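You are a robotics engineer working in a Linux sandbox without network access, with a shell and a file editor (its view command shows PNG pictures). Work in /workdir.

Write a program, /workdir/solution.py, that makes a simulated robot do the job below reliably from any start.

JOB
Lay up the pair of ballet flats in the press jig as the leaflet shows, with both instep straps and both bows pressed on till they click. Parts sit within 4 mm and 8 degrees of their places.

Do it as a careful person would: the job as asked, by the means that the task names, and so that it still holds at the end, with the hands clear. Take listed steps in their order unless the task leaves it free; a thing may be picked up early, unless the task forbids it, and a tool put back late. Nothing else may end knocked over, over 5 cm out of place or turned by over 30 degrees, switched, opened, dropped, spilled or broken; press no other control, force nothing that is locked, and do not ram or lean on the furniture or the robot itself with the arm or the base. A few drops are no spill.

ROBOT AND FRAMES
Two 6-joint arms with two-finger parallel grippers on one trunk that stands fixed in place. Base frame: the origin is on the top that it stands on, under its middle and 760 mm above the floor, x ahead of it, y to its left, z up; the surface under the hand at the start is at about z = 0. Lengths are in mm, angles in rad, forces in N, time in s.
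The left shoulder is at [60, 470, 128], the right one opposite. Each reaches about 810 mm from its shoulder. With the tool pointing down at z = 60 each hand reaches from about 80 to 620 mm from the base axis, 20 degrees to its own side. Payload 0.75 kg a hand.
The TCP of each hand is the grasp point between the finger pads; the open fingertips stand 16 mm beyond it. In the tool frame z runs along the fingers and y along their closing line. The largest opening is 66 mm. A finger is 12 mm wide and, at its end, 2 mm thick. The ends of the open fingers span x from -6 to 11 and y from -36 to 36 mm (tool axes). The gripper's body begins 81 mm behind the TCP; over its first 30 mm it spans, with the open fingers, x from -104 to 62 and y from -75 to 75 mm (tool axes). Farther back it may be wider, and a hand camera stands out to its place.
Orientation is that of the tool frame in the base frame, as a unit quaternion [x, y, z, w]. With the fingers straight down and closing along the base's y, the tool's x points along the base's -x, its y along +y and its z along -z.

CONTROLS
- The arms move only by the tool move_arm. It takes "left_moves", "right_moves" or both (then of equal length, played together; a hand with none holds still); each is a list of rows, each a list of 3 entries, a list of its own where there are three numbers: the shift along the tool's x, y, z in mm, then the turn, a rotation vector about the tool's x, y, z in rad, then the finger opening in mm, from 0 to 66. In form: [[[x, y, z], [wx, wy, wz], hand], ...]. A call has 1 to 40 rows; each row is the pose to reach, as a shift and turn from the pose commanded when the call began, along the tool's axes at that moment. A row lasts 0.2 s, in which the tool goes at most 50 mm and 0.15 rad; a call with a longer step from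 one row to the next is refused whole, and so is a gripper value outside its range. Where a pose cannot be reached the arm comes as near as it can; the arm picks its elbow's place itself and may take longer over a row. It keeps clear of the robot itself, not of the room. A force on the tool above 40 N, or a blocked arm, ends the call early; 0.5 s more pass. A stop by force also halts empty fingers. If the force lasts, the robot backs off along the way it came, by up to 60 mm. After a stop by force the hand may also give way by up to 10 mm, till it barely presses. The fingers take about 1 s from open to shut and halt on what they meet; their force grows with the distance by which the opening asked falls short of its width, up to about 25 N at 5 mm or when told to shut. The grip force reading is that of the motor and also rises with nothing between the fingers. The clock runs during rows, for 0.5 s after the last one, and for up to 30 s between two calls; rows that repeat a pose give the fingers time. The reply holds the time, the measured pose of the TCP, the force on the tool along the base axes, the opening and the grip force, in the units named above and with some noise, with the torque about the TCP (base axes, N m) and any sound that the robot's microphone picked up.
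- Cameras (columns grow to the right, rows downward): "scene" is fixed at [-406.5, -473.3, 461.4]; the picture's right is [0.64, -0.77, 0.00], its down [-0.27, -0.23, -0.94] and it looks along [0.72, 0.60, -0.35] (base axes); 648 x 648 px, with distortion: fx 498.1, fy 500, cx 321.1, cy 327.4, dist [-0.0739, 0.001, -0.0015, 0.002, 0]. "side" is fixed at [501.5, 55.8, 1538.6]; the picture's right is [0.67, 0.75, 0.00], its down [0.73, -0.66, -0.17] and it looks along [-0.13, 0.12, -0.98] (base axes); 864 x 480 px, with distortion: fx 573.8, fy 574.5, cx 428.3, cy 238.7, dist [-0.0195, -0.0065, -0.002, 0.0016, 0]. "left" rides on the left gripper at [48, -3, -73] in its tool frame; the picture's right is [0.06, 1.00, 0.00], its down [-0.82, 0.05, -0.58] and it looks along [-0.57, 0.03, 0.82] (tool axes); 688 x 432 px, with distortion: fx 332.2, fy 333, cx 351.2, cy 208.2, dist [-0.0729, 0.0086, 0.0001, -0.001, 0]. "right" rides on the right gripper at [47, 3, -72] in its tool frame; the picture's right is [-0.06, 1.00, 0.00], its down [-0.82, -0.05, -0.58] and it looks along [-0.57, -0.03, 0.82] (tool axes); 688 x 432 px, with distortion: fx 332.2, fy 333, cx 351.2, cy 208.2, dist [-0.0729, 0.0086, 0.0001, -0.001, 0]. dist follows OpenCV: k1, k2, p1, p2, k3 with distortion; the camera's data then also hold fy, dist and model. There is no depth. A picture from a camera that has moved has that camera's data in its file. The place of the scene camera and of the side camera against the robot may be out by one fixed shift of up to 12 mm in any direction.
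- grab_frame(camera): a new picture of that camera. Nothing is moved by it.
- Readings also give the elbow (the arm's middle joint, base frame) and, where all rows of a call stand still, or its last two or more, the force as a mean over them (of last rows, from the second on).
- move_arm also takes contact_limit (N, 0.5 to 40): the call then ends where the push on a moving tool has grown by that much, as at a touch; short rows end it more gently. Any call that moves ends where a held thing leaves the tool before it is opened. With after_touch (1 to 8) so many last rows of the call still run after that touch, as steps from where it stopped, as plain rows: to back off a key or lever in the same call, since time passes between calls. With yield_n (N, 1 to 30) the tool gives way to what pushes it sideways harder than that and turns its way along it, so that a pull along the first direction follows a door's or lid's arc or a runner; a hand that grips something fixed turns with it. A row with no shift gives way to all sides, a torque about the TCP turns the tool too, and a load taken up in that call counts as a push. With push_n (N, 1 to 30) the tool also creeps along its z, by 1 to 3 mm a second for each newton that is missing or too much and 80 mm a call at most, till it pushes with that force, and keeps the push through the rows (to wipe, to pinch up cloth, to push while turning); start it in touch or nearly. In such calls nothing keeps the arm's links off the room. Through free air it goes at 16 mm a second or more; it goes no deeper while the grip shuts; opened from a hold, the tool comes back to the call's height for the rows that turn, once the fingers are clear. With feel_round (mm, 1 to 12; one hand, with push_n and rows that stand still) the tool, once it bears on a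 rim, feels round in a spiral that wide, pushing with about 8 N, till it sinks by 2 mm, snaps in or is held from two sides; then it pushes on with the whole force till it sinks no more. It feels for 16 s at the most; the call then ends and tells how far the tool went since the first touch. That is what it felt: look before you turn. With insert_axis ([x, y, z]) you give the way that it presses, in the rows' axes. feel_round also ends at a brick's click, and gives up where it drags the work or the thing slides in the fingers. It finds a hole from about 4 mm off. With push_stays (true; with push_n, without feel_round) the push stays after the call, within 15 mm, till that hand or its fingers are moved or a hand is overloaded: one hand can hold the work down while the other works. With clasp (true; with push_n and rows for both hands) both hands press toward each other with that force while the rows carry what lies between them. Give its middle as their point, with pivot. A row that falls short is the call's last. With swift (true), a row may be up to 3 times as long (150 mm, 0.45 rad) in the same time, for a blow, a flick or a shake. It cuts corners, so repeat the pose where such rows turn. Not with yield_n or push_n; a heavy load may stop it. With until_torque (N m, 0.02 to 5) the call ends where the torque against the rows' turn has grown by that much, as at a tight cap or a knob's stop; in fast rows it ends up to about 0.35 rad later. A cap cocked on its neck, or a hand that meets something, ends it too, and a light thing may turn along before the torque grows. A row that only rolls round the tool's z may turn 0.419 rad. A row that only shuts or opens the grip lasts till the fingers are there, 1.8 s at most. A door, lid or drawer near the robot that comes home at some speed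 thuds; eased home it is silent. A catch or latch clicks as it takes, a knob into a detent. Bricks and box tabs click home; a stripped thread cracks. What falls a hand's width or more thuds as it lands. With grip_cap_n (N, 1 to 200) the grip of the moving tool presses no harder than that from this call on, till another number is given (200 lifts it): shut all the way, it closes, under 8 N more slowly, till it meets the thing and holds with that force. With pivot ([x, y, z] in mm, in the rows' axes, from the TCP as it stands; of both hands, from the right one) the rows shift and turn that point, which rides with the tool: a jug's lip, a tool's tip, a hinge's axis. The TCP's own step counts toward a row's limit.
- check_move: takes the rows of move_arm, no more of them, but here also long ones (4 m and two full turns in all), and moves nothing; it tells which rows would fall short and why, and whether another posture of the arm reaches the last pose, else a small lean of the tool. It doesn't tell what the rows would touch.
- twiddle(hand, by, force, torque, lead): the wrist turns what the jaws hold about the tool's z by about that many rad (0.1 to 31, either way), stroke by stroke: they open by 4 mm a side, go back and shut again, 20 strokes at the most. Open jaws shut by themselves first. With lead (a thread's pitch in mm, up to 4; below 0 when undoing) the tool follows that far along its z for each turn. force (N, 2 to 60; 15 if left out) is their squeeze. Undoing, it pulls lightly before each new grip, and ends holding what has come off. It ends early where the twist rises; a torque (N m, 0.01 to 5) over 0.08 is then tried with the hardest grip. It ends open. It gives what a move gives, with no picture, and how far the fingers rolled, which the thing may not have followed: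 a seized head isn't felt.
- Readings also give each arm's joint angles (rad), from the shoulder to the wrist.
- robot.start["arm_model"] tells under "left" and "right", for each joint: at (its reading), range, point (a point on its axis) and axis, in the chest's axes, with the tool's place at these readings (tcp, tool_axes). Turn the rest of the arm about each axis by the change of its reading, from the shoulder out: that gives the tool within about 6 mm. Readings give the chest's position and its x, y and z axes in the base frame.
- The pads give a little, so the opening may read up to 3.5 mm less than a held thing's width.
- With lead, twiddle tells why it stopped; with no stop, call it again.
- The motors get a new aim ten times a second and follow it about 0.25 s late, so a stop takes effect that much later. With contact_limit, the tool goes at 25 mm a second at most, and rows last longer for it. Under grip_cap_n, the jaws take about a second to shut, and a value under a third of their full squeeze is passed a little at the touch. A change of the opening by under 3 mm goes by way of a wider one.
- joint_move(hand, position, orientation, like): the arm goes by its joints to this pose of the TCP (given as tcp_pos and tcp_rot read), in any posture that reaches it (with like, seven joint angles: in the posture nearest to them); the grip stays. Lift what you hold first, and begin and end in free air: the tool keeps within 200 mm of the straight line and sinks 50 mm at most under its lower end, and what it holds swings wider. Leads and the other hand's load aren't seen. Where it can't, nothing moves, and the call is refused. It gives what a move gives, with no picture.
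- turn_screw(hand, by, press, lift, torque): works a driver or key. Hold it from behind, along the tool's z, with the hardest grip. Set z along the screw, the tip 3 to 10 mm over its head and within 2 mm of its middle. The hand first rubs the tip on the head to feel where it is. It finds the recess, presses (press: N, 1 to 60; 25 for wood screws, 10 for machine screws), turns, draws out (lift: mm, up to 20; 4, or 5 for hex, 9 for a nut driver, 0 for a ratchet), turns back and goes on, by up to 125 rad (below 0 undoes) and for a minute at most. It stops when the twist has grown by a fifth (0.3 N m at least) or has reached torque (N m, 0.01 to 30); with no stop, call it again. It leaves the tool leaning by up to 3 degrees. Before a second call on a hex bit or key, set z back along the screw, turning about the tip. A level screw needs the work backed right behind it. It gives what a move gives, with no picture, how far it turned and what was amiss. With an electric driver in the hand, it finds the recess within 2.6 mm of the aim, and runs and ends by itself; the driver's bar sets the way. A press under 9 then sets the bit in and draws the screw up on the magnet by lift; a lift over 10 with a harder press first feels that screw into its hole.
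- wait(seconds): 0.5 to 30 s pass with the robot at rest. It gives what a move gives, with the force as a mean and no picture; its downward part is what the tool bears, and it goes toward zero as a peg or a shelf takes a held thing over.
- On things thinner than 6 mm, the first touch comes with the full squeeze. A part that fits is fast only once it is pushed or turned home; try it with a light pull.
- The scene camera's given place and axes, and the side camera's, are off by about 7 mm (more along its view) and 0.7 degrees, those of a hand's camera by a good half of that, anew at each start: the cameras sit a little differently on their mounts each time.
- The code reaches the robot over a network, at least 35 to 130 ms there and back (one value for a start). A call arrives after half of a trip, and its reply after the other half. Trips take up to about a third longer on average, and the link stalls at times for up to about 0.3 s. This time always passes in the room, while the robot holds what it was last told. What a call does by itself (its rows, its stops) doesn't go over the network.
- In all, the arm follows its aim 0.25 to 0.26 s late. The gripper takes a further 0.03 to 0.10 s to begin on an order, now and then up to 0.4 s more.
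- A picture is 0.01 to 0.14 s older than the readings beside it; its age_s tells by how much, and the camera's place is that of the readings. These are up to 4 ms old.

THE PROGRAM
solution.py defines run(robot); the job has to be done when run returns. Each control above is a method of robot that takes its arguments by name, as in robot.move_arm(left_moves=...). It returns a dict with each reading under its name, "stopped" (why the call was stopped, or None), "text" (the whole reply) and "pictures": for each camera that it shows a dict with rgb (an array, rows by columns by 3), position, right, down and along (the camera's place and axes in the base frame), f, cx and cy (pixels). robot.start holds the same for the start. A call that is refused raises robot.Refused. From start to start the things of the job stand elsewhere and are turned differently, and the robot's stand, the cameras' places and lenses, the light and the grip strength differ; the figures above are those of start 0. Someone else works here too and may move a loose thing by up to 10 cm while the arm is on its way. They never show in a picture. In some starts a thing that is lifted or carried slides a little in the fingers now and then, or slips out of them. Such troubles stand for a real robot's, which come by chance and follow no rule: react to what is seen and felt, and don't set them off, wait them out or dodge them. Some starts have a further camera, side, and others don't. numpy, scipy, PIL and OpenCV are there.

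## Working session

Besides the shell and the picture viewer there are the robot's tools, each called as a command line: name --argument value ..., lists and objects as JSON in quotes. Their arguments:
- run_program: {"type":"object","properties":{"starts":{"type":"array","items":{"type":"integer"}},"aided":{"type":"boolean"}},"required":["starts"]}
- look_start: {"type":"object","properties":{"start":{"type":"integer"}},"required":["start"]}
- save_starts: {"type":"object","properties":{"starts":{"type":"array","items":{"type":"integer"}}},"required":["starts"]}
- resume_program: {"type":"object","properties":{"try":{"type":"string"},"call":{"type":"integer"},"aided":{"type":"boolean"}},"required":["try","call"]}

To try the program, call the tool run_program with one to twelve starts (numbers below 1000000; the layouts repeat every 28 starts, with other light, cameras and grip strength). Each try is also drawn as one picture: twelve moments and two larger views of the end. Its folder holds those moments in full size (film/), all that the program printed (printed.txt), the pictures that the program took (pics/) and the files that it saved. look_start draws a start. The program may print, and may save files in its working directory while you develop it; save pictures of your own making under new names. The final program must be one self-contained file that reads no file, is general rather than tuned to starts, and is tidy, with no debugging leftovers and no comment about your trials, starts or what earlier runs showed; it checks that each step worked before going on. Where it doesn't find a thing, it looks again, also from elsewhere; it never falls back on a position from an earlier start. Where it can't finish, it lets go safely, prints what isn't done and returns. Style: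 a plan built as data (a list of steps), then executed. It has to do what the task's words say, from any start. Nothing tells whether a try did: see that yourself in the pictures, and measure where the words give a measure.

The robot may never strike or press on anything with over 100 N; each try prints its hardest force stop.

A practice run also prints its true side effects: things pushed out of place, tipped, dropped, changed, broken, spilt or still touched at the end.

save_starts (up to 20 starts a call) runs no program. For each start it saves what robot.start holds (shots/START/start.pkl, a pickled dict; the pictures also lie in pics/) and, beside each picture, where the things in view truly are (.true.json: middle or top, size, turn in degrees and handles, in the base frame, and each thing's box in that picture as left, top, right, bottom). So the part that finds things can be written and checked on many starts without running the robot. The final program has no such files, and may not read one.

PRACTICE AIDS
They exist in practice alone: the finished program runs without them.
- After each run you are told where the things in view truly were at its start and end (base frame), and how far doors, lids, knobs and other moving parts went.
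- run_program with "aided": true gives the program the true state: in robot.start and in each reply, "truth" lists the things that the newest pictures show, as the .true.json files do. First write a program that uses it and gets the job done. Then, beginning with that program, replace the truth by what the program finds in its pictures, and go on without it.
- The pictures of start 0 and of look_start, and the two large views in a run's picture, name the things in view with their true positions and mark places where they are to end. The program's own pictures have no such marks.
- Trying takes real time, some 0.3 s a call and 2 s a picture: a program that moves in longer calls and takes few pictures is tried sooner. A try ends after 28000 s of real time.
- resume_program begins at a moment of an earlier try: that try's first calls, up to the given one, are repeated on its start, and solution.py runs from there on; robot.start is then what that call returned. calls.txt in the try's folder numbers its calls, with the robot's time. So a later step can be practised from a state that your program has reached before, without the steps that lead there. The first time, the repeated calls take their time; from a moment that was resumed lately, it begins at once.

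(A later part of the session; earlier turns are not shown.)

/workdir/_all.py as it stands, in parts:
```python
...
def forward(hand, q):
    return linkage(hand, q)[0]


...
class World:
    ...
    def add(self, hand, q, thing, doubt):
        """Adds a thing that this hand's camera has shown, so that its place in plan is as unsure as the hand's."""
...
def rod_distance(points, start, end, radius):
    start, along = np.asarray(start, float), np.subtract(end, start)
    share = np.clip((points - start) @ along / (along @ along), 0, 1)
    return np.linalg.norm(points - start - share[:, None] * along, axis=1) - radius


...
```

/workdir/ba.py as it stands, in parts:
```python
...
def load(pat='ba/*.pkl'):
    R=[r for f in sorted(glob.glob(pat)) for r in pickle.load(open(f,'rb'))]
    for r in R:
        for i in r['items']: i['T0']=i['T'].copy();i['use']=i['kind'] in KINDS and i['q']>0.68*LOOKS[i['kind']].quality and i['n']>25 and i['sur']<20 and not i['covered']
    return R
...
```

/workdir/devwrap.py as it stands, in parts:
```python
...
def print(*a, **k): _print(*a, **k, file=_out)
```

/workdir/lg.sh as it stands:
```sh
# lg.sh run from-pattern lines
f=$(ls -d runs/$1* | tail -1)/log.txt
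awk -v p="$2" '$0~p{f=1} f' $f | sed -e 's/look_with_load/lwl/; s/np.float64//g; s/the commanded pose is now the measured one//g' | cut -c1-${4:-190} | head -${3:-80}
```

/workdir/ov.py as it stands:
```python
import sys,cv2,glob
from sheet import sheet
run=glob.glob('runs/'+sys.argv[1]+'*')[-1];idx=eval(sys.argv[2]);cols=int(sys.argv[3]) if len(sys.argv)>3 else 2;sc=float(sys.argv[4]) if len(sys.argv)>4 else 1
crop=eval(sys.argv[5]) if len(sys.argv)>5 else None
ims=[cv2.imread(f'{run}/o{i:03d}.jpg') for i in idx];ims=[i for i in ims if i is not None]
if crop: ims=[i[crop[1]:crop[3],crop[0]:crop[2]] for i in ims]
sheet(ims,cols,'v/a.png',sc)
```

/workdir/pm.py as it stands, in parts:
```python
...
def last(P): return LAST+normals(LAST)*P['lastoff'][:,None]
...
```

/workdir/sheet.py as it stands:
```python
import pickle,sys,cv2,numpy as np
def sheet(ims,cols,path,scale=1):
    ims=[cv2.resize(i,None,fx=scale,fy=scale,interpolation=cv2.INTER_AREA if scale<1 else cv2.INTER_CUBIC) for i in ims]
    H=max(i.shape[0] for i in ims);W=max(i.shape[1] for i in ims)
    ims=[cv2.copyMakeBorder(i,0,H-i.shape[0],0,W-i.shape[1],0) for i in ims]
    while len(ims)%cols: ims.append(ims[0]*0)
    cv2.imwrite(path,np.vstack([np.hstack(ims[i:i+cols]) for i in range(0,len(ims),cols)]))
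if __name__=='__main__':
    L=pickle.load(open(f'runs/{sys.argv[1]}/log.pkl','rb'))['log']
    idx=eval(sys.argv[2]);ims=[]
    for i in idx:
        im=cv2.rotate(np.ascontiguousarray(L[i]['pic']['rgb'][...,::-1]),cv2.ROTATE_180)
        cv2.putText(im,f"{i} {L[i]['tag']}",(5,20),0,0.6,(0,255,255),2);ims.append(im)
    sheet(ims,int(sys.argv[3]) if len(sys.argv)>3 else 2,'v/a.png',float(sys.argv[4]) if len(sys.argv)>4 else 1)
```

run_program --starts '[38,39,40,41,42,43,44,45]' --aided true

```text
start 38: the program ran to its end; ended at 695 s after 685 calls; force stops 0; side effects: none; picture: runs/014_start38/film.png
truly, at the start (base frame, mm): low heel middle [479.0, 314.0, 7.0], turned 154.0 degrees; left cup sole middle [228.0, 318.0, 7.0], turned -91.0 degrees; steel shank middle [363.0, 491.0, 17.0], turned -96.0 degrees; forefoot cushion middle [290.0, 499.0, 17.0], turned -96.0 degrees; left insole middle [290.0, 418.0, 17.0], turned -96.0 degrees; gel heel pad middle [229.0, 505.0, 18.0], turned -96.0 degrees; left pink upper middle [318.0, 221.0, 22.0], turned -96.0 degrees; low heel middle [433.0, -112.0, 7.0], turned 3.0 degrees; right cup sole middle [284.0, -163.0, 7.0], turned -108.0 degrees; steel shank middle [246.0, -376.0, 17.0], turned -89.0 degrees; forefoot cushion middle [319.0, -375.0, 17.0], turned -89.0 degrees; right insole middle [299.0, -295.0, 17.0], turned -89.0 degrees; gel heel pad middle [381.0, -373.0, 18.0], turned -89.0 degrees; right pink upper middle [133.0, 92.0, 22.0], turned -17.0 degrees; instep strap middle [483.0, 553.0, 15.0], turned -35.0 degrees; white bow middle [454.0, 470.0, 5.0], turned -104.0 degrees
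truly, at the end (base frame, mm): low heel middle [249.0, 102.0, 17.0], turned -90.0 degrees; left cup sole middle [319.0, 102.0, 25.0], turned -90.0 degrees; steel shank middle [300.0, 103.0, 23.0], turned -89.0 degrees; forefoot cushion middle [361.0, 103.0, 23.0], turned -90.0 degrees; left insole middle [319.0, 102.0, 27.0], turned -90.0 degrees; gel heel pad middle [251.0, 103.0, 28.0], turned -89.0 degrees; left pink upper middle [320.0, 102.0, 50.0], turned -89.0 degrees; low heel middle [248.0, -2.0, 17.0], turned -89.0 degrees; right cup sole middle [319.0, -2.0, 25.0], turned -89.0 degrees; steel shank middle [299.0, -1.0, 23.0], turned -89.0 degrees; forefoot cushion middle [360.0, -2.0, 23.0], turned -90.0 degrees; right insole middle [319.0, -2.0, 27.0], turned -89.0 degrees; gel heel pad middle [251.0, -3.0, 28.0], turned -90.0 degrees; right pink upper middle [320.0, -2.0, 50.0], turned -90.0 degrees; instep strap middle [308.0, 104.0, 62.0], turned 91.0 degrees; white bow middle [371.0, 101.0, 64.0], turned -90.0 degrees

start 39: the program ran to its end; ended at 669 s after 680 calls; force stops 0; side effects: none; picture: runs/014_start39/film.png
truly, at the start (base frame, mm): low heel middle [221.0, 654.0, 7.0], turned 11.0 degrees; left cup sole middle [300.0, 352.0, 7.0], turned -92.0 degrees; steel shank middle [378.0, 528.0, 17.0], turned -86.0 degrees; forefoot cushion middle [305.0, 524.0, 17.0], turned -86.0 degrees; left insole middle [318.0, 444.0, 17.0], turned -86.0 degrees; gel heel pad middle [243.0, 520.0, 18.0], turned -86.0 degrees; left pink upper middle [311.0, 258.0, 22.0], turned -92.0 degrees; low heel middle [373.0, -170.0, 7.0], turned -88.0 degrees; right cup sole middle [155.0, -131.0, 7.0], turned 99.0 degrees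; steel shank middle [250.0, -345.0, 17.0], turned -84.0 degrees; forefoot cushion middle [323.0, -338.0, 17.0], turned -84.0 degrees; right insole middle [297.0, -260.0, 17.0], turned -84.0 degrees; gel heel pad middle [384.0, -332.0, 18.0], turned -84.0 degrees; right pink upper middle [126.0, 56.0, 22.0], turned 18.0 degrees; instep strap middle [527.0, 373.0, 15.0], turned 19.0 degrees; white bow middle [547.0, 455.0, 5.0], turned -64.0 degrees
truly, at the end (base frame, mm): low heel middle [248.0, 152.0, 17.0], turned -90.0 degrees; left cup sole middle [319.0, 152.0, 25.0], turned -90.0 degrees; steel shank middle [299.0, 152.0, 23.0], turned -89.0 degrees; forefoot cushion middle [360.0, 152.0, 23.0], turned -89.0 degrees; left insole middle [319.0, 151.0, 27.0], turned -89.0 degrees; gel heel pad middle [252.0, 151.0, 28.0], turned -89.0 degrees; left pink upper middle [318.0, 152.0, 50.0], turned -90.0 degrees; low heel middle [248.0, 48.0, 17.0], turned -90.0 degrees; right cup sole middle [319.0, 49.0, 25.0], turned -90.0 degrees; steel shank middle [300.0, 49.0, 23.0], turned -90.0 degrees; forefoot cushion middle [360.0, 49.0, 23.0], turned -90.0 degrees; right insole middle [319.0, 49.0, 27.0], turned -90.0 degrees; gel heel pad middle [250.0, 50.0, 28.0], turned -91.0 degrees; right pink upper middle [320.0, 49.0, 50.0], turned -90.0 degrees; instep strap middle [306.0, 153.0, 62.0], turned -89.0 degrees; white bow middle [369.0, 150.0, 64.0], turned -90.0 degrees

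start 40: the program ran to its end; ended at 364 s after 326 calls; force stops 0; side effects: none; picture: runs/014_start40/film.png
truly, at the start (base frame, mm): low heel middle [473.0, 314.0, 7.0], turned 113.0 degrees; left cup sole middle [199.0, 260.0, 7.0], turned -93.0 degrees; steel shank middle [360.0, 430.0, 17.0], turned -90.0 degrees; forefoot cushion middle [287.0, 430.0, 17.0], turned -90.0 degrees; left insole middle [295.0, 350.0, 17.0], turned -90.0 degrees; gel heel pad middle [225.0, 430.0, 18.0], turned -90.0 degrees; left pink upper middle [196.0, 163.0, 22.0], turned -94.0 degrees; low heel middle [461.0, -517.0, 7.0], turned -126.0 degrees; right cup sole middle [11.0, -301.0, 7.0], turned 179.0 degrees; steel shank middle [255.0, -436.0, 17.0], turned -89.0 degrees; forefoot cushion middle [328.0, -435.0, 17.0], turned -89.0 degrees; right insole middle [309.0, -355.0, 17.0], turned -89.0 degrees; gel heel pad middle [390.0, -434.0, 18.0], turned -89.0 degrees; right pink upper middle [344.0, -205.0, 22.0], turned 161.0 degrees; instep strap middle [330.0, 528.0, 15.0], turned -146.0 degrees; white bow middle [549.0, 304.0, 5.0], turned -113.0 degrees
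truly, at the end (base frame, mm): low heel middle [248.0, 52.0, 17.0], turned -89.0 degrees; left cup sole middle [319.0, 52.0, 25.0], turned -90.0 degrees; steel shank middle [360.0, 430.0, 17.0], turned -90.0 degrees; forefoot cushion middle [287.0, 430.0, 17.0], turned -90.0 degrees; left insole middle [295.0, 350.0, 17.0], turned -90.0 degrees; gel heel pad middle [225.0, 430.0, 18.0], turned -90.0 degrees; left pink upper middle [196.0, 163.0, 22.0], turned -94.0 degrees; low heel middle [249.0, -52.0, 18.0], turned -90.0 degrees; right cup sole middle [-59.0, -353.0, 7.0], turned 171.0 degrees; steel shank middle [255.0, -436.0, 17.0], turned -89.0 degrees; forefoot cushion middle [328.0, -435.0, 17.0], turned -89.0 degrees; right insole middle [309.0, -355.0, 17.0], turned -89.0 degrees; gel heel pad middle [390.0, -434.0, 18.0], turned -89.0 degrees; right pink upper middle [344.0, -205.0, 22.0], turned 161.0 degrees; instep strap middle [330.0, 528.0, 15.0], turned -146.0 degrees; white bow middle [549.0, 304.0, 5.0], turned -113.0 degrees

start 41: the program ran to its end; ended at 696 s after 680 calls; force stops 0; side effects: none; picture: runs/014_start41/film.png
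truly, at the start (base frame, mm): low heel middle [61.0, 305.0, 7.0], turned 164.0 degrees; left cup sole middle [305.0, 350.0, 7.0], turned -93.0 degrees; steel shank middle [361.0, 538.0, 17.0], turned -88.0 degrees; forefoot cushion middle [288.0, 535.0, 17.0], turned -88.0 degrees; left insole middle [299.0, 455.0, 17.0], turned -88.0 degrees; gel heel pad middle [226.0, 533.0, 18.0], turned -88.0 degrees; left pink upper middle [114.0, 155.0, 22.0], turned -24.0 degrees; low heel middle [452.0, -75.0, 7.0], turned 155.0 degrees; right cup sole middle [345.0, -173.0, 7.0], turned -94.0 degrees; steel shank middle [254.0, -350.0, 17.0], turned -91.0 degrees; forefoot cushion middle [327.0, -351.0, 17.0], turned -91.0 degrees; right insole middle [311.0, -271.0, 17.0], turned -91.0 degrees; gel heel pad middle [389.0, -352.0, 18.0], turned -91.0 degrees; right pink upper middle [287.0, -80.0, 22.0], turned -90.0 degrees; instep strap middle [358.0, 257.0, 15.0], turned 116.0 degrees; white bow middle [488.0, 528.0, 5.0], turned -73.0 degrees
truly, at the end (base frame, mm): low heel middle [248.0, 152.0, 17.0], turned -90.0 degrees; left cup sole middle [319.0, 151.0, 25.0], turned -90.0 degrees; steel shank middle [299.0, 151.0, 23.0], turned -90.0 degrees; forefoot cushion middle [360.0, 151.0, 23.0], turned -89.0 degrees; left insole middle [319.0, 151.0, 27.0], turned -90.0 degrees; gel heel pad middle [252.0, 150.0, 28.0], turned -90.0 degrees; left pink upper middle [320.0, 151.0, 50.0], turned -90.0 degrees; low heel middle [249.0, 48.0, 17.0], turned -88.0 degrees; right cup sole middle [320.0, 49.0, 25.0], turned -90.0 degrees; steel shank middle [300.0, 49.0, 23.0], turned -89.0 degrees; forefoot cushion middle [361.0, 50.0, 23.0], turned -90.0 degrees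; right insole middle [320.0, 49.0, 27.0], turned -90.0 degrees; gel heel pad middle [253.0, 48.0, 28.0], turned -90.0 degrees; right pink upper middle [321.0, 49.0, 50.0], turned -90.0 degrees; instep strap middle [308.0, 153.0, 62.0], turned -90.0 degrees; white bow middle [371.0, 149.0, 64.0], turned -89.0 degrees

start 42: the program ran to its end; ended at 181 s after 181 calls; force stops 0; side effects: none; picture: runs/014_start42/film.png
truly, at the start (base frame, mm): low heel middle [104.0, 313.0, 7.0], turned 72.0 degrees; left cup sole middle [297.0, 266.0, 7.0], turned -87.0 degrees; steel shank middle [379.0, 471.0, 17.0], turned -93.0 degrees; forefoot cushion middle [306.0, 474.0, 17.0], turned -93.0 degrees; left insole middle [311.0, 394.0, 17.0], turned -93.0 degrees; gel heel pad middle [244.0, 477.0, 18.0], turned -93.0 degrees; left pink upper middle [222.0, 155.0, 22.0], turned 100.0 degrees; low heel middle [100.0, 16.0, 7.0], turned 0.0 degrees; right cup sole middle [337.0, -277.0, 7.0], turned -86.0 degrees; steel shank middle [229.0, -452.0, 17.0], turned -97.0 degrees; forefoot cushion middle [301.0, -461.0, 17.0], turned -97.0 degrees; right insole middle [294.0, -380.0, 17.0], turned -97.0 degrees; gel heel pad middle [363.0, -469.0, 18.0], turned -97.0 degrees; right pink upper middle [319.0, -170.0, 22.0], turned -83.0 degrees; instep strap middle [561.0, 382.0, 15.0], turned 145.0 degrees; white bow middle [475.0, 357.0, 5.0], turned -106.0 degrees
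truly, at the end (base frame, mm): low heel middle [104.0, 313.0, 7.0], turned 72.0 degrees; left cup sole middle [319.0, 51.0, 25.0], turned -90.0 degrees; steel shank middle [379.0, 471.0, 17.0], turned -93.0 degrees; forefoot cushion middle [306.0, 474.0, 17.0], turned -93.0 degrees; left insole middle [311.0, 394.0, 17.0], turned -93.0 degrees; gel heel pad middle [244.0, 477.0, 18.0], turned -93.0 degrees; left pink upper middle [222.0, 155.0, 22.0], turned 100.0 degrees; low heel middle [248.0, -52.0, 17.0], turned -90.0 degrees; right cup sole middle [337.0, -277.0, 7.0], turned -86.0 degrees; steel shank middle [229.0, -452.0, 17.0], turned -97.0 degrees; forefoot cushion middle [301.0, -461.0, 17.0], turned -97.0 degrees; right insole middle [294.0, -380.0, 17.0], turned -97.0 degrees; gel heel pad middle [363.0, -469.0, 18.0], turned -97.0 degrees; right pink upper middle [319.0, -170.0, 22.0], turned -83.0 degrees; instep strap middle [561.0, 382.0, 15.0], turned 145.0 degrees; white bow middle [475.0, 357.0, 5.0], turned -106.0 degrees

start 43: the program ran to its end; ended at 732 s after 709 calls; force stops 0; side effects: none; picture: runs/014_start43/film.png
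truly, at the start (base frame, mm): low heel middle [90.0, 265.0, 7.0], turned 51.0 degrees; left cup sole middle [302.0, 351.0, 7.0], turned -87.0 degrees; steel shank middle [368.0, 543.0, 17.0], turned -84.0 degrees; forefoot cushion middle [295.0, 535.0, 17.0], turned -84.0 degrees; left insole middle [312.0, 457.0, 17.0], turned -84.0 degrees; gel heel pad middle [233.0, 529.0, 18.0], turned -84.0 degrees; left pink upper middle [271.0, 242.0, 22.0], turned -100.0 degrees; low heel middle [518.0, -276.0, 7.0], turned -11.0 degrees; right cup sole middle [316.0, -157.0, 7.0], turned -89.0 degrees; steel shank middle [261.0, -363.0, 17.0], turned -86.0 degrees; forefoot cushion middle [334.0, -358.0, 17.0], turned -86.0 degrees; right insole middle [310.0, -280.0, 17.0], turned -86.0 degrees; gel heel pad middle [396.0, -353.0, 18.0], turned -86.0 degrees; right pink upper middle [303.0, -68.0, 22.0], turned -92.0 degrees; instep strap middle [465.0, 629.0, 15.0], turned -157.0 degrees; white bow middle [459.0, 556.0, 5.0], turned -99.0 degrees
truly, at the end (base frame, mm): low heel middle [248.0, 152.0, 17.0], turned -90.0 degrees; left cup sole middle [319.0, 151.0, 25.0], turned -90.0 degrees; steel shank middle [300.0, 151.0, 23.0], turned -90.0 degrees; forefoot cushion middle [360.0, 150.0, 23.0], turned -90.0 degrees; left insole middle [318.0, 151.0, 27.0], turned -90.0 degrees; gel heel pad middle [251.0, 151.0, 28.0], turned -90.0 degrees; left pink upper middle [320.0, 151.0, 50.0], turned -90.0 degrees; low heel middle [248.0, 48.0, 17.0], turned -90.0 degrees; right cup sole middle [319.0, 48.0, 25.0], turned -90.0 degrees; steel shank middle [301.0, 49.0, 23.0], turned -89.0 degrees; forefoot cushion middle [360.0, 49.0, 23.0], turned -90.0 degrees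; right insole middle [319.0, 49.0, 27.0], turned -90.0 degrees; right pink upper middle [320.0, 48.0, 50.0], turned -90.0 degrees; instep strap middle [308.0, 152.0, 62.0], turned -90.0 degrees; white bow middle [371.0, 148.0, 64.0], turned -90.0 degrees; instep strap middle [308.0, 47.0, 62.0], turned -90.0 degrees

start 44: the program ran to its end; ended at 388 s after 385 calls; force stops 0; side effects: none; picture: runs/014_start44/film.png
truly, at the start (base frame, mm): low heel middle [445.0, 320.0, 7.0], turned 85.0 degrees; left cup sole middle [295.0, 284.0, 7.0], turned -95.0 degrees; steel shank middle [334.0, 471.0, 17.0], turned -98.0 degrees; forefoot cushion middle [262.0, 481.0, 17.0], turned -98.0 degrees; left insole middle [258.0, 401.0, 17.0], turned -98.0 degrees; gel heel pad middle [201.0, 490.0, 18.0], turned -98.0 degrees; left pink upper middle [165.0, 174.0, 22.0], turned -93.0 degrees; low heel middle [398.0, -325.0, 7.0], turned -5.0 degrees; right cup sole middle [232.0, -274.0, 7.0], turned -83.0 degrees; steel shank middle [186.0, -461.0, 17.0], turned -94.0 degrees; forefoot cushion middle [259.0, -466.0, 17.0], turned -94.0 degrees; right insole middle [247.0, -385.0, 17.0], turned -94.0 degrees; gel heel pad middle [321.0, -471.0, 18.0], turned -94.0 degrees; right pink upper middle [221.0, -168.0, 22.0], turned -94.0 degrees; instep strap middle [463.0, 388.0, 15.0], turned 45.0 degrees; white bow middle [405.0, 444.0, 5.0], turned -109.0 degrees
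truly, at the end (base frame, mm): low heel middle [198.0, 52.0, 17.0], turned -89.0 degrees; left cup sole middle [269.0, 52.0, 25.0], turned -90.0 degrees; steel shank middle [250.0, 52.0, 23.0], turned 89.0 degrees; forefoot cushion middle [309.0, 51.0, 23.0], turned -90.0 degrees; left insole middle [269.0, 52.0, 27.0], turned -90.0 degrees; gel heel pad middle [201.0, 490.0, 18.0], turned -98.0 degrees; left pink upper middle [165.0, 174.0, 22.0], turned -93.0 degrees; low heel middle [198.0, -52.0, 17.0], turned -90.0 degrees; right cup sole middle [269.0, -51.0, 25.0], turned -90.0 degrees; steel shank middle [186.0, -461.0, 17.0], turned -94.0 degrees; forefoot cushion middle [311.0, -52.0, 23.0], turned -90.0 degrees; right insole middle [268.0, -51.0, 27.0], turned -90.0 degrees; gel heel pad middle [321.0, -471.0, 18.0], turned -94.0 degrees; right pink upper middle [221.0, -168.0, 22.0], turned -94.0 degrees; instep strap middle [463.0, 388.0, 15.0], turned 45.0 degrees; white bow middle [405.0, 444.0, 5.0], turned -109.0 degrees

start 45: the program ran to its end; ended at 1083 s after 1095 calls; force stops 0; side effects: none; picture: runs/014_start45/film.png
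truly, at the start (base frame, mm): low heel middle [262.0, 555.0, 7.0], turned 83.0 degrees; left cup sole middle [182.0, 221.0, 7.0], turned -100.0 degrees; steel shank middle [374.0, 420.0, 17.0], turned -100.0 degrees; forefoot cushion middle [302.0, 433.0, 17.0], turned -100.0 degrees; left insole middle [296.0, 353.0, 17.0], turned -100.0 degrees; gel heel pad middle [240.0, 443.0, 18.0], turned -100.0 degrees; left pink upper middle [140.0, -30.0, 22.0], turned -162.0 degrees; low heel middle [442.0, -278.0, 7.0], turned -89.0 degrees; right cup sole middle [261.0, -264.0, 7.0], turned -98.0 degrees; steel shank middle [231.0, -468.0, 17.0], turned -95.0 degrees; forefoot cushion middle [304.0, -474.0, 17.0], turned -95.0 degrees; right insole middle [293.0, -393.0, 17.0], turned -95.0 degrees; gel heel pad middle [366.0, -479.0, 18.0], turned -95.0 degrees; right pink upper middle [312.0, -166.0, 22.0], turned -88.0 degrees; instep strap middle [578.0, 350.0, 15.0], turned 76.0 degrees; white bow middle [462.0, 415.0, 5.0], turned -74.0 degrees
truly, at the end (base frame, mm): low heel middle [248.0, 52.0, 17.0], turned -89.0 degrees; left cup sole middle [319.0, 51.0, 25.0], turned -90.0 degrees; steel shank middle [300.0, 51.0, 23.0], turned -90.0 degrees; forefoot cushion middle [360.0, 51.0, 23.0], turned -90.0 degrees; left insole middle [319.0, 51.0, 27.0], turned -90.0 degrees; gel heel pad middle [251.0, 51.0, 28.0], turned -89.0 degrees; left pink upper middle [318.0, 52.0, 50.0], turned -90.0 degrees; low heel middle [248.0, -52.0, 17.0], turned -90.0 degrees; right cup sole middle [319.0, -52.0, 25.0], turned -90.0 degrees; steel shank middle [301.0, -52.0, 23.0], turned -90.0 degrees; forefoot cushion middle [360.0, -51.0, 23.0], turned -90.0 degrees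; right insole middle [319.0, -52.0, 27.0], turned -90.0 degrees; gel heel pad middle [251.0, -52.0, 28.0], turned -90.0 degrees; right pink upper middle [320.0, -51.0, 50.0], turned -90.0 degrees; instep strap middle [271.0, 561.0, 6.0], turned 3.0 degrees; white bow middle [369.0, 49.0, 64.0], turned -90.0 degrees
```

```bash
cd /workdir && cat > sm.py <<'EOF'
# sm.py run : the unusual lines of each start's log
import sys,glob,re
for d in sorted(glob.glob(f'runs/{sys.argv[1]}*')):
    print('==',d[5:]);step='';last=None;out=[]
    for l in open(d+'/log.txt'):
        l=l.rstrip().replace('np.float64','').replace('; the commanded pose is now the measured one','')
        if l.startswith('STEP'): step=' '.join(l.split()[1:3])+' c'+l.split()[4];continue
        if l.startswith('laid'):
            v=[float(x) for x in re.findall(r'-?\d+\.\d*',l)[:2]]
            if 'True' in l and v[0]<2.3 and v[1]<2: continue
        elif l.startswith(('STOCK','     c','   pic','   TRUE')) or "['heard: snap']" in l and step.startswith(('strap','bow')): continue
        out.append(f' [{step}] '+l.strip()[:int(sys.argv[2]) if len(sys.argv)>2 else 170])
    o=[l for k,l in enumerate(out) if l not in out[:k]]
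    print('\n'.join(o[:22]))
EOF
python3 sm.py 014
```

```text
== 014_start38
 [sole 1 c110] LOST sole [222. 317.   0.]
 [sole 1 c110] sole: the sole is not where it was
 [sole 1 c110] SEARCH sole 1 views: [281.8 312.5   0. ] yaw -2 lean 0 q0.81 TRUE [228.0, 318.0, 7.0] -1.0 tilt 0 [233.0, 318.0, 7.0] -1.0 tilt 0 [284.0, -163.0, 7.0] -18.0 tilt 0 [287.0
 [sole -1 c150] !! 163 joint_move ['heard: thud', 'stopped (right hand): the held thing left the tool']
 [sole -1 c150] sole: a move was stopped (stopped (right hand): the held thing left the tool)
 [sole -1 c150] LOST sole [268.  -4. 109.]
 [sole -1 c150] SEARCH sole 1 views: [272.5 -66.5   0.3] yaw -10 lean 0 q0.82 TRUE [284.0, -163.0, 46.0] -18.0 tilt 0 [319.0, 102.0, 25.0] 0.0 tilt 0 [284.0, -163.0, 7.0] -18.0 tilt 0 [2
 [shank 1 c222] laid shank 1 True [1.27 5.72] [ 0.36 -0.93  2.61  0.03 -0.11  0.01]
 [bow -1 c649] END call 685 real 724 cpu 42
== 014_start39
 [shank -1 c232] laid shank -1 True [0.99 3.27] [-0.46  0.82  1.05 -0.    0.08  0.  ]
 [bow -1 c637] END call 680 real 704 cpu 39
== 014_start40
 [sole -1 c178] LOST sole [  14. -300.    0.]
 [sole -1 c178] sole: the sole is not where it was
 [sole -1 c178] SEARCH sole 4 views: [ -57.4 -356.5   -0. ] yaw -97 lean 0 q0.77 TRUE [319.0, 52.0, 25.0] 0.0 tilt 0 [7.0, -305.0, 7.0] 269.0 tilt 0 [-60.0, -357.0, 7.0] 263.0 tilt 0
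 [sole -1 c178] sole: the sole does not show in the fingers
 [sole -1 c178] not done sole -1
 [sole -1 c178] END call 326 real 449 cpu 36
== 014_start41
 [bow -1 c646] END call 680 real 742 cpu 41
== 014_start42
 [heel 1 c49] REFUSED 54 joint_move it found no way there; nothing moved
 [heel 1 c49] heel: a move was refused (it found no way there; nothing moved)
 [heel 1 c49] REFUSED 60 joint_move it found no way there; nothing moved
 [heel 1 c49] REFUSED 66 joint_move it found no way there; nothing moved
 [heel 1 c49] REFUSED 72 joint_move it found no way there; nothing moved
 [heel 1 c49] REFUSED 78 joint_move it found no way there; nothing moved
 [heel 1 c49] not done heel 1
 [sole 1 c154] Traceback (most recent call last):
 [sole 1 c154] File "solution.py", line 2025, in run
 [sole 1 c154] ok = do_step(w, kind, side); spy.flush(); show_truth(w, kind, side)
 [sole 1 c154] File "solution.py", line 1879, in do_step
 [sole 1 c154] worker.lay(kind, side)
 [sole 1 c154] ~~~~~~~~~~^^^^^^^^^^^^
 [sole 1 c154] File "solution.py", line 1841, in lay
 [sole 1 c154] self.laid[covered, side].covered = True
 [sole 1 c154] ~~~~~~~~~^^^^^^^^^^^^^^^
 [sole 1 c154] KeyError: ('heel', 1)
 [sole 1 c154] 
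== 014_start43
 [bow -1 c675] END call 709 real 766 cpu 45
== 014_start44
 [shank -1 c244] REFUSED 246 joint_move it found no way there; nothing moved
 [shank -1 c244] shank: a move was refused (it found no way there; nothing moved)
 [shank -1 c244] REFUSED 247 joint_move it found no way there; nothing moved
 [shank -1 c244] REFUSED 248 joint_move it found no way there; nothing moved
 [shank -1 c244] REFUSED 249 joint_move it found no way there; nothing moved
 [shank -1 c244] REFUSED 250 joint_move it found no way there; nothing moved
 [shank -1 c244] not done shank -1
 [insole -1 c351] Traceback (most recent call last):
 [insole -1 c351] File "solution.py", line 2025, in run
 [insole -1 c351] ok = do_step(w, kind, side); spy.flush(); show_truth(w, kind, side)
 [insole -1 c351] File "solution.py", line 1879, in do_step
 [insole -1 c351] worker.lay(kind, side)
 [insole -1 c351] ~~~~~~~~~~^^^^^^^^^^^^
 [insole -1 c351] File "solution.py", line 1841, in lay
 [insole -1 c351] self.laid[covered, side].covered = True
 [insole -1 c351] ~~~~~~~~~^^^^^^^^^^^^^^^
 [insole -1 c351] KeyError: ('shank', -1)
 [insole -1 c351] 
== 014_start45
 [insole 1 c331] !! 344 joint_move ['stopped (left hand): the held thing left the tool']
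 [insole 1 c331] insole: a move was stopped (stopped (left hand): the held thing left the tool)
 [insole 1 c331] LOST insole [273. 347.  70.]
 [insole 1 c331] SEARCH insole 1 views: [287.7 344.3  15. ] yaw -8 lean 0 q0.99 TRUE [293.0, -393.0, 17.0] -5.0 tilt 0 [290.0, 352.0, 17.0] -8.0 tilt 0 [296.0, 353.0, 17.0] -10.0 tilt 0 [
 [upper 1 c488] upper: the fingers closed to 48 mm on the upper
 [strap 1 c562] !! 595 joint_move ['stopped (left hand): the held thing left the tool']
 [strap 1 c562] strap: a move was stopped (stopped (left hand): the held thing left the tool)
 [strap 1 c562] LOST strap [276. 540.  56.]
 [strap 1 c562] REFUSED 610 joint_move it found no way there; nothing moved
 [strap 1 c562] REFUSED 642 joint_move it found no way there; nothing moved
 [strap 1 c562] SEARCH strap 35 views: TRUE [271.0, 561.0, 6.0] 93.0 tilt 90
 [strap -1 c708] REFUSED 709 joint_move it found no way there; nothing moved
 [strap -1 c708] REFUSED 741 joint_move it found no way there; nothing moved
 [strap -1 c708] SEARCH strap 30 views: TRUE [271.0, 561.0, 6.0] 93.0 tilt 90
 [strap -1 c708] strap: no strap is to be seen
 [strap -1 c708] REFUSED 775 joint_move it found no way there; nothing moved
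 [strap -1 c708] REFUSED 807 joint_move it found no way there; nothing moved
 [strap -1 c708] REFUSED 841 joint_move it found no way there; nothing moved
 [strap -1 c708] REFUSED 873 joint_move it found no way there; nothing moved
 [strap -1 c708] REFUSED 907 joint_move it found no way there; nothing moved
 [strap -1 c708] REFUSED 939 joint_move it found no way there; nothing moved
 [strap -1 c708] REFUSED 973 joint_move it found no way there; nothing moved
```

```bash
cd /workdir && cat > t2.py <<'EOF'
from rp import *
for run in sorted(glob.glob('runs/01[34]_*')):
    C=pickle.load(open(run+'/calls.pkl','rb'));last=C['start'];seen=set();big=[]
    for i,e in enumerate(C['log']):
        if e is None: continue
        nm,kw,r=e
        if nm=='joint_move':
            h=kw['hand'];q0=np.delete(last[h+'_joint angles'],2);c=np.delete(kw['like'],2)
            P=np.array([forward(h,q)[:3,3] for q in np.linspace(q0,c,21)]);dev=rod_distance(P,P[0],P[-1]+1e-6,0).max();sink=min(P[0,2],P[-1,2])-P[:,2].min()
            if isinstance(r,str):
                k=tuple(c.round(1))
                if k not in seen: seen.add(k);print(run[-2:],i+1,h,q0,c,P[0].round(),P[-1].round(),'dev %.0f sink %.0f'%(dev,sink))
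            else: big.append((round(dev),round(sink),np.abs(c-q0).max().round(2)))
        if not isinstance(r,str) and 'left_tcp_pos' in r: last=r
    print(run,'ok max',np.max(big,0))
EOF
python3 t2.py; ./lg.sh 014_start40 "STEP sole -1" 42
```

```text
runs/013_start29 ok max [145.     0.     3.16]
runs/013_start30 ok max [114.     0.     3.66]
runs/013_start31 ok max [146.     0.     2.37]
32 663 left [ 1.1   0.7   0.73  0.02  1.78 -0.04] [ 1.74  0.42  1.13  0.01  1.65 -0.04] [295.   4. 165.] [-19.  12. 182.] dev 29 sink 0
32 695 right [-0.02 -0.48  1.8   0.02  1.87  0.03] [1.74 0.39 1.17 0.03 1.62 0.04] [ 257. -470.  298.] [-21. -16. 184.] dev 153 sink 0
32 716 left [ 1.03  0.55  0.99  0.02  1.69 -0.04] [ 1.73  0.44  1.11  0.01  1.66 -0.05] [309.  47. 165.] [-18.   9. 182.] dev 30 sink 0
runs/013_start32 ok max [115.     1.     3.72]
runs/014_start38 ok max [125.     2.     3.61]
runs/014_start39 ok max [141.     0.     3.23]
runs/014_start40 ok max [137.     0.     3.48]
runs/014_start41 ok max [137.     0.     3.02]
42 54 left [ 1.43 -0.51  2.65 -0.01  0.96 -1.99] [ 1.41 -0.44  2.69 -0.04  0.85 -1.97] [ 86. 305.  58.] [ 92. 305.  36.] dev 0 sink 0
runs/014_start42 ok max [228.    0.    3.3]
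runs/014_start43 ok max [143.     0.     3.43]
44 246 right [-0.02 -0.5   1.79  0.05  1.78  0.02] [ 0.02 -0.61  2.58  0.08  1.38  0.13] [ 270. -465.  303.] [ 173. -453.   97.] dev 16 sink 0
runs/014_start44 ok max [107.     0.     4.14]
45 610 left [ 0.02 -0.52  2.25  0.02  1.44 -0.07] [ 1.73  0.38  1.17  0.03  1.6  -0.04] [252. 462. 172.] [-19.  11. 190.] dev 150 sink 0
45 642 right [ 0.06 -0.49  1.79 -0.04  1.83  0.08] [ 1.76  0.45  1.07 -0.03  1.61  0.03] [ 263. -466.  302.] [-23.   9. 189.] dev 159 sink 0
45 1005 left [-0.02 -0.49  1.78  0.02  1.85 -0.06] [ 1.73  0.39  1.15  0.03  1.6  -0.04] [260. 471. 305.] [-21.   7. 191.] dev 157 sink 0
runs/014_start45 ok max [133.     0.     2.61]
STEP sole -1 call 178 real 249 cpu 25
   pic43 c181 inspect<pick sole:0.80/153/3/3
     c184 approach off [-0.   1.   0.8] yaw 4.2 trim [-1 -1  0  1 -1 -4] F3
   LOST sole [  14. -300.    0.]
sole: the sole is not where it was
   pic44 c185 pick<lay sole:0.09/190/1/1
     c187 r rise   tip [  13.5 -273.1   61.4] off [ 0.4 -0.2  0.2] dq [ 1 -4  2 -3 -1  2] F-6 w66.0
   pic45 c189 find<find upper:0.69/171/1/1 tray:0.92/48/0/0 insole:0.97/58/0/0 upper:0.80/58/0/0 strap:0.95/40/0/0
   pic46 c191 find<find jig:0.73/110/1/1 insole:0.97/219/1/1 tray:0.94/86/0/0 sole:0.74/76/1/1 heel:0.86/35/1/1
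   pic47 c193 find<find upper:0.80/81/3/3 strap:0.94/46/1/1 tray:0.00/0/0/0
   pic48 c195 find<find strap:0.90/74/0/0
   SEARCH sole 4 views: [ -57.4 -356.5   -0. ] yaw -97 lean 0 q0.77 TRUE [319.0, 52.0, 25.0] 0.0 tilt 0 [7.0, -305.0, 7.0] 269.0 tilt 0 [-60.0, -357.0, 7.0] 263.0 tilt 0
   pic49 c197 inspect<pick sole:0.71/155/2/2
     c200 approach off [-0.4 -0.3 -0.1] yaw 3.9 trim [ 2  0  0 -2 -1 -1] F4
   pic50 c201 pick<lay sole:0.84/193/3/3
     c202 open 62 -> 62.9 moved [-1.1 -0.4 -0.1] F3
     c205 approach off [-0.4 -0.3  0.5] yaw -0.6 trim [ 3 -1 -1 -1  1  0] F3
     c206 r lower  tip [ -56.  -331.4    4.3] off [-0.2  0.2  0.2] dq [ 0  0 -1  0  1 11] F3 w62.9
     c207 open 0 -> 50.0 moved [ 0.  -0.2 -0.5] F6
     c209 r rise   tip [ -56.2 -329.8   44.3] off [-0.2  1.7  0.4] dq [-3  2 -3 -2 -2 13] F-8 w50.1
sole: the sole does not show in the fingers
   pic51 c213 lwl<bring_near jig:0.45/51/0/0 upper:0.78/107/6/6 sole:0.84/89/1/1 heel:0.00/0/0/0 sole*:0.26/193/4/297
     c216 r rise   tip [269.8 -52.7 112.8] off [ 0.5 -1.3 -0.6] dq [-2  0  3 -1  1 -4] F-5 w50.3
     c221 approach off [-0.2  0.7  0.2] yaw 3.2 trim [-1 -1 -1  2 -1 -7] F5
     c224 approach off [-0.4  0.3  0.3] yaw -8.6 trim [-2 -2 -1  1 -2 -3] F5
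     c225 r lower  tip [ -56.4 -330.5    6.6] off [-0.4  1.1  1.8] dq [-1 -3 -6 -1  8  0] F15 w50.1
     c226 open 61 -> 61.2 moved [ 0.5 -1.1 -1.8] F4
     c228 r rise   tip [ -56.1 -331.2   40.2] off [-0.2  0.4  0.3] dq [ 0  4 -4 -1  4 -6] F-6 w61.2
     c229 open 66 -> 66.1 moved [0.1 0.  0.1] F1
   pic52 c231 inspect<pick sole:0.73/153/1/1
     c234 approach off [-0.1 -0.1  0.1] yaw 0.1 trim [-1 -3  1  1 -3 -1] F4
   pic53 c235 pick<lay sole:0.86/196/6/6
     c236 open 62 -> 61.9 moved [-0.6 -1.2 -1.2] F2
     c237 r lower  tip [ -55.1 -329.8    6.1] off [-0.2  0.1  0.6] dq [-1  0 -3  1  5 -2] F4 w61.9
     c238 open 0 -> 50.0 moved [-0.2 -0.2 -0.6] F5
     c240 r rise   tip [ -56.2 -329.    45.7] off [-0.9  1.   0.2] dq [ 1  2 -2  0 -3 -3] F-8 w50.1
sole: the sole does not show in the fingers
   pic54 c244 lwl<bring_near jig:0.51/57/1/1 heel:0.00/0/0/0 sole:0.83/87/2/2 upper:0.78/107/4/4 sole*:0.21/199/3/65
     c247 r rise   tip [267.  -50.5 110.6] off [ 0.1 -0.8 -1. ] dq [ 0  2  0 -2  4  1] F-6 w50.1
     c252 approach off [-0.   0.7  0.2] yaw 9.6 trim [-1  1 -2 -1  0 -6] F3
     c255 approach off [-0.3  0.2  0.3] yaw -0.9 trim [-2  1 -3  1  0 -9] F5
     c256 r lower  tip [ -55.3 -329.2    7.3] off [-0.   0.7  0.9] dq [-3 -3 -1  0  1  3] F12 w49.6
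```

```bash
cd /workdir && python3 ov.py 014_start40 "[49,50,51,54]" 2 1
```

```text
(no output)
```

View /workdir/v/a.png

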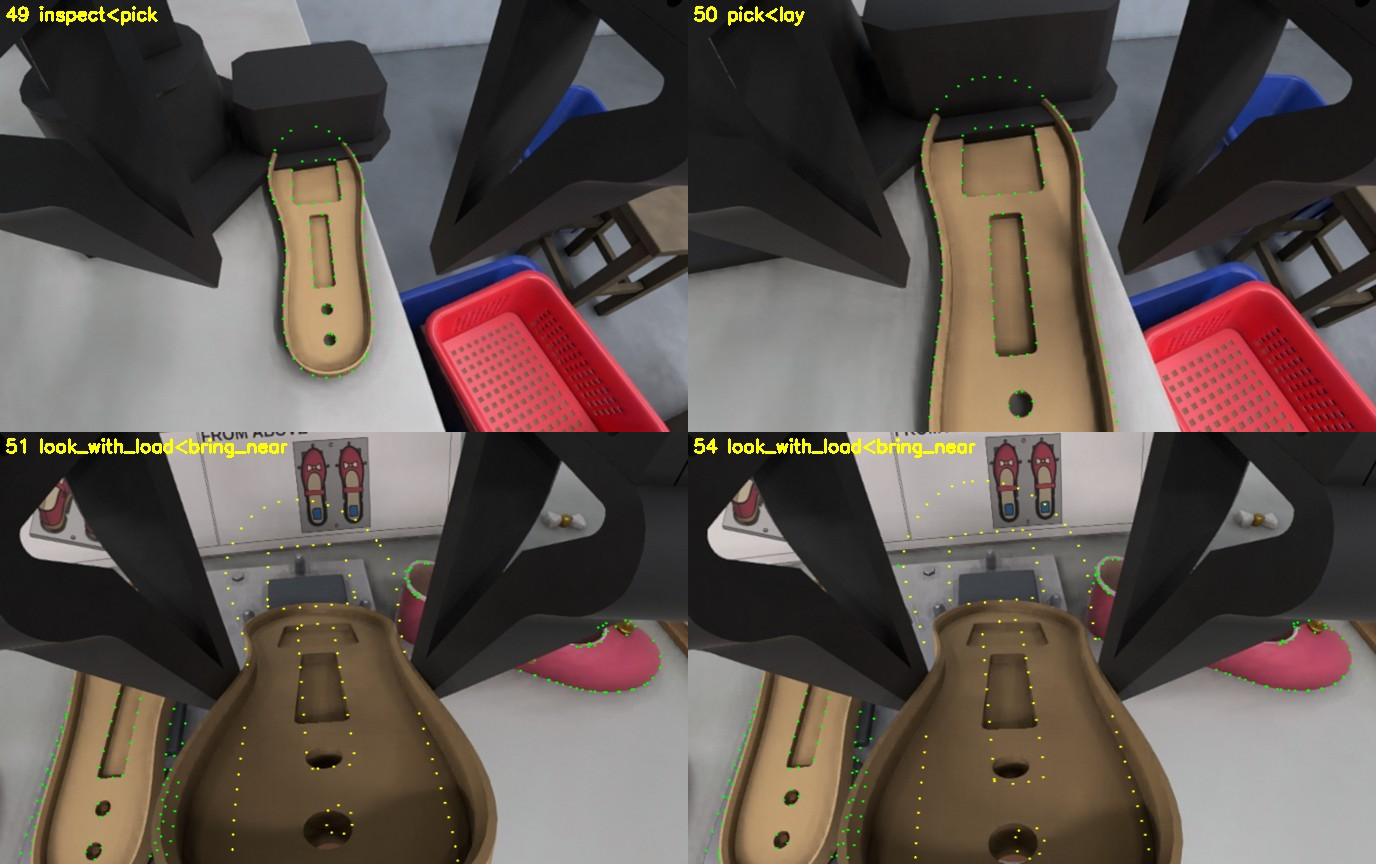

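```bash
cd /workdir && ./lg.sh 014_start45 "STEP upper 1" 26; ./lg.sh 014_start45 "STEP strap 1" 34 | cut -c1-170
```

```text
STEP upper 1 call 488 real 558 cpu 34
   pic102 c491 inspect<pick jig:0.70/113/2/2 upper:0.78/191/1/1 sole:0.75/37/1/1 insole:0.96/40/0/0 insole:0.91/64/7/7 upper:0.75/257/1/1
     c494 approach off [0.2 0.2 0.2] yaw -0.2 trim [ 0 -1  2  1 -1 -1] F4
   pic103 c495 pick<lay jig:0.82/135/1/1 sole:0.86/63/1/1 insole:0.84/40/3/3 gel:0.78/36/1/1 upper:0.81/290/2/2
     c496 open 54 -> 53.9 moved [-0.7  1.3 -1.3] F1
     c497 l lower  tip [127.9  -7.7  12.1] off [-0.4 -1.   0.9] dq [ 2  3 -9 -1  8  3] F4 w53.9
     c498 l lower  tip [127.7  -7.2  10.1] off [-0.6 -0.5 -0.2] dq [ 2  3 -5 -1  4  3] F4 w53.9
     c499 open 0 -> 48.3 moved [-0.5 -0.2  0.1] F7
     c500 open 54 -> 54.2 moved [-0.1  0.  -0.3] F5
upper: the fingers closed to 48 mm on the upper
     c502 l rise   tip [127.   -7.2  43.7] off [-0.1  0.1 -1.3] dq [ 0  4 -2  1  2  2] F-5 w54.4
     c503 open 66 -> 65.9 moved [ 0.1 -0.5  2.7] F-3
   pic104 c505 inspect<pick jig:0.77/113/3/3 upper:0.78/191/2/2 sole:0.70/35/0/0 insole:0.97/37/0/0 insole:0.92/64/4/4 upper:0.74/267/2/2
     c508 approach off [-0.1  0.1 -0.2] yaw 3.5 trim [-1 -3  4  1 -5  2] F4
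   pic105 c509 pick<lay jig:0.83/135/1/1 sole:0.89/61/1/1 insole:0.87/48/2/2 gel:0.89/34/0/0 upper:0.81/291/2/2
     c510 open 54 -> 53.9 moved [-0.7  1.1 -1.5] F1
     c511 l lower  tip [131.4  -6.   12.3] off [-0.2 -0.8  1. ] dq [  2   6 -13  -4  13   3] F5 w53.9
     c512 l lower  tip [131.   -5.5  10. ] off [-0.5 -0.2 -0.2] dq [ 2  0  1 -2 -2  1] F-2 w53.9
     c513 open 0 -> 41.7 moved [-0.6  0.5  0.8] F0
     c515 l rise   tip [130.5  -4.6  49.6] off [ 0.1  0.4 -1.3] dq [ 0  2  1 -1  0 -3] F-5 w41.7
   pic106 c518 lwl<bring_near jig:0.89/111/1/1 sole:0.85/121/2/2 insole:0.97/235/5/5 sole:0.98/75/2/2 insole:0.89/121/1/1 upper*:0.77/342/2/2
     c521 approach off [ 0.3 -0.3 -0.4] yaw -2.0 trim [ 0  2 -2  0  1 -1] F2
   pic107 c522 lwl<line_up sole:0.81/34/1/1 insole:0.94/117/2/2 jig:0.90/82/2/2 sole:0.94/55/0/0 insole:0.89/29/0/0 upper*:0.77/332/6/6
     c525 approach off [-0.8 -0.1  0.1] yaw 2.4 trim [ 0 -2  3  2 -4  0] F3
     c528 approach off [0.3 0.1 0. ] yaw -3.2 trim [ 0 -2  4  2 -5 -3] F4
     c529 l lower  tip [285.   45.6  40.2] off [ 0.8 -0.4  1.8] dq [-1  1 -8 -1  8  0] F7 w41.7
STEP strap 1 call 562 real 629 cpu 37
   pic116 c565 inspect<pick strap:0.94/114/2/2
     c568 approach off [-0.5  0.6 -1.4] yaw 3.8 trim [ 0  0  3 -1 -3  1] F3
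   pic117 c569 pick<relay strap:0.89/129/1/1
     c570 open 24 -> 23.5 moved [ 1.4 -0.  -0. ] F1
     c571 l lower  tip [575.7 341.2  28.3] off [ 0.7 -0.5  2.4] dq [  1   1 -11  -2   9   2] F4 w23.5
     c572 l lower  tip [575.6 341.5  25.8] off [ 0.6 -0.2  2.4] dq [ 1  0 -9 -2  9  1] F3 w23.5
     c573 open 0 -> 11.2 moved [-0.5 -0.6 -0.6] F5
     c575 l rise   tip [574.9 341.6  64.7] off [-0.2  0.7 -0.5] dq [-1  2 -2 -2  4  3] F-6 w11.2
   pic118 c577 lwl<bring_near tray:0.97/86/0/0 strap*:0.97/86/6/6
     c580 approach off [1.4 0.3 0.4] yaw 2.4 trim [-2  1 -1  2 -2 -1] F2
   pic119 c581 lwl<line_up strap*:0.91/86/4/4
     c584 approach off [ 0.2 -0.9 -0.2] yaw -1.4 trim [ 0  1 -1  3 -2  0] F3
     c587 approach off [-0.5  0.6  0.2] yaw -2.6 trim [ 2  0  0 -1 -2  1] F3
     c590 approach off [ 0.4 -1.  -0.7] yaw 0.0 trim [ 2  1  1  2 -4  0] F2
     c593 approach off [-0.1  0.9  0.6] yaw 2.7 trim [-1  1  0  2 -2 -1] F4
   !! 595 joint_move ['stopped (left hand): the held thing left the tool; ']
strap: a move was stopped (stopped (left hand): the held thing left the tool; )
   LOST strap [276. 540.  56.]
     c598 l rise   tip [269.5 540.5  75.9] off [ 0.3  0.2 -1.2] dq [ 1  6 -1 -1 -1 -3] F-5 w0.0
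     c599 open 66 -> 66.1 moved [ 0.7 -0.5  1.4] F-5
   pic120 c601 find<find tray:0.97/129/2/2
   pic121 c603 find<find tray:0.94/76/2/2
   pic122 c605 find<find tray:0.96/25/0/0
   pic123 c607 find<find tray:0.91/77/7/7
   pic124 c609 find<find tray:0.98/191/1/1 bow:0.70/50/0/0
   REFUSED 610 joint_move it found no way there; nothing moved
   pic125 c612 find<find jig:0.82/126/2/2 upper:0.76/234/2/2 tray:0.94/145/4/4 gel:0.84/34/1/1 upper:0.81/70/1/1
   pic126 c614 find<find jig:0.90/128/2/2 upper:0.77/319/3/3 upper:0.86/217/1/1 tray:0.91/76/1/1 gel:0.69/35/1/1
   pic127 c616 find<find upper:0.73/266/7/7 strap:0.00/0/0/0
   pic128 c618 find<find 
   pic129 c620 find<find 
   pic130 c622 find<find 
   pic131 c624 find<find 
```

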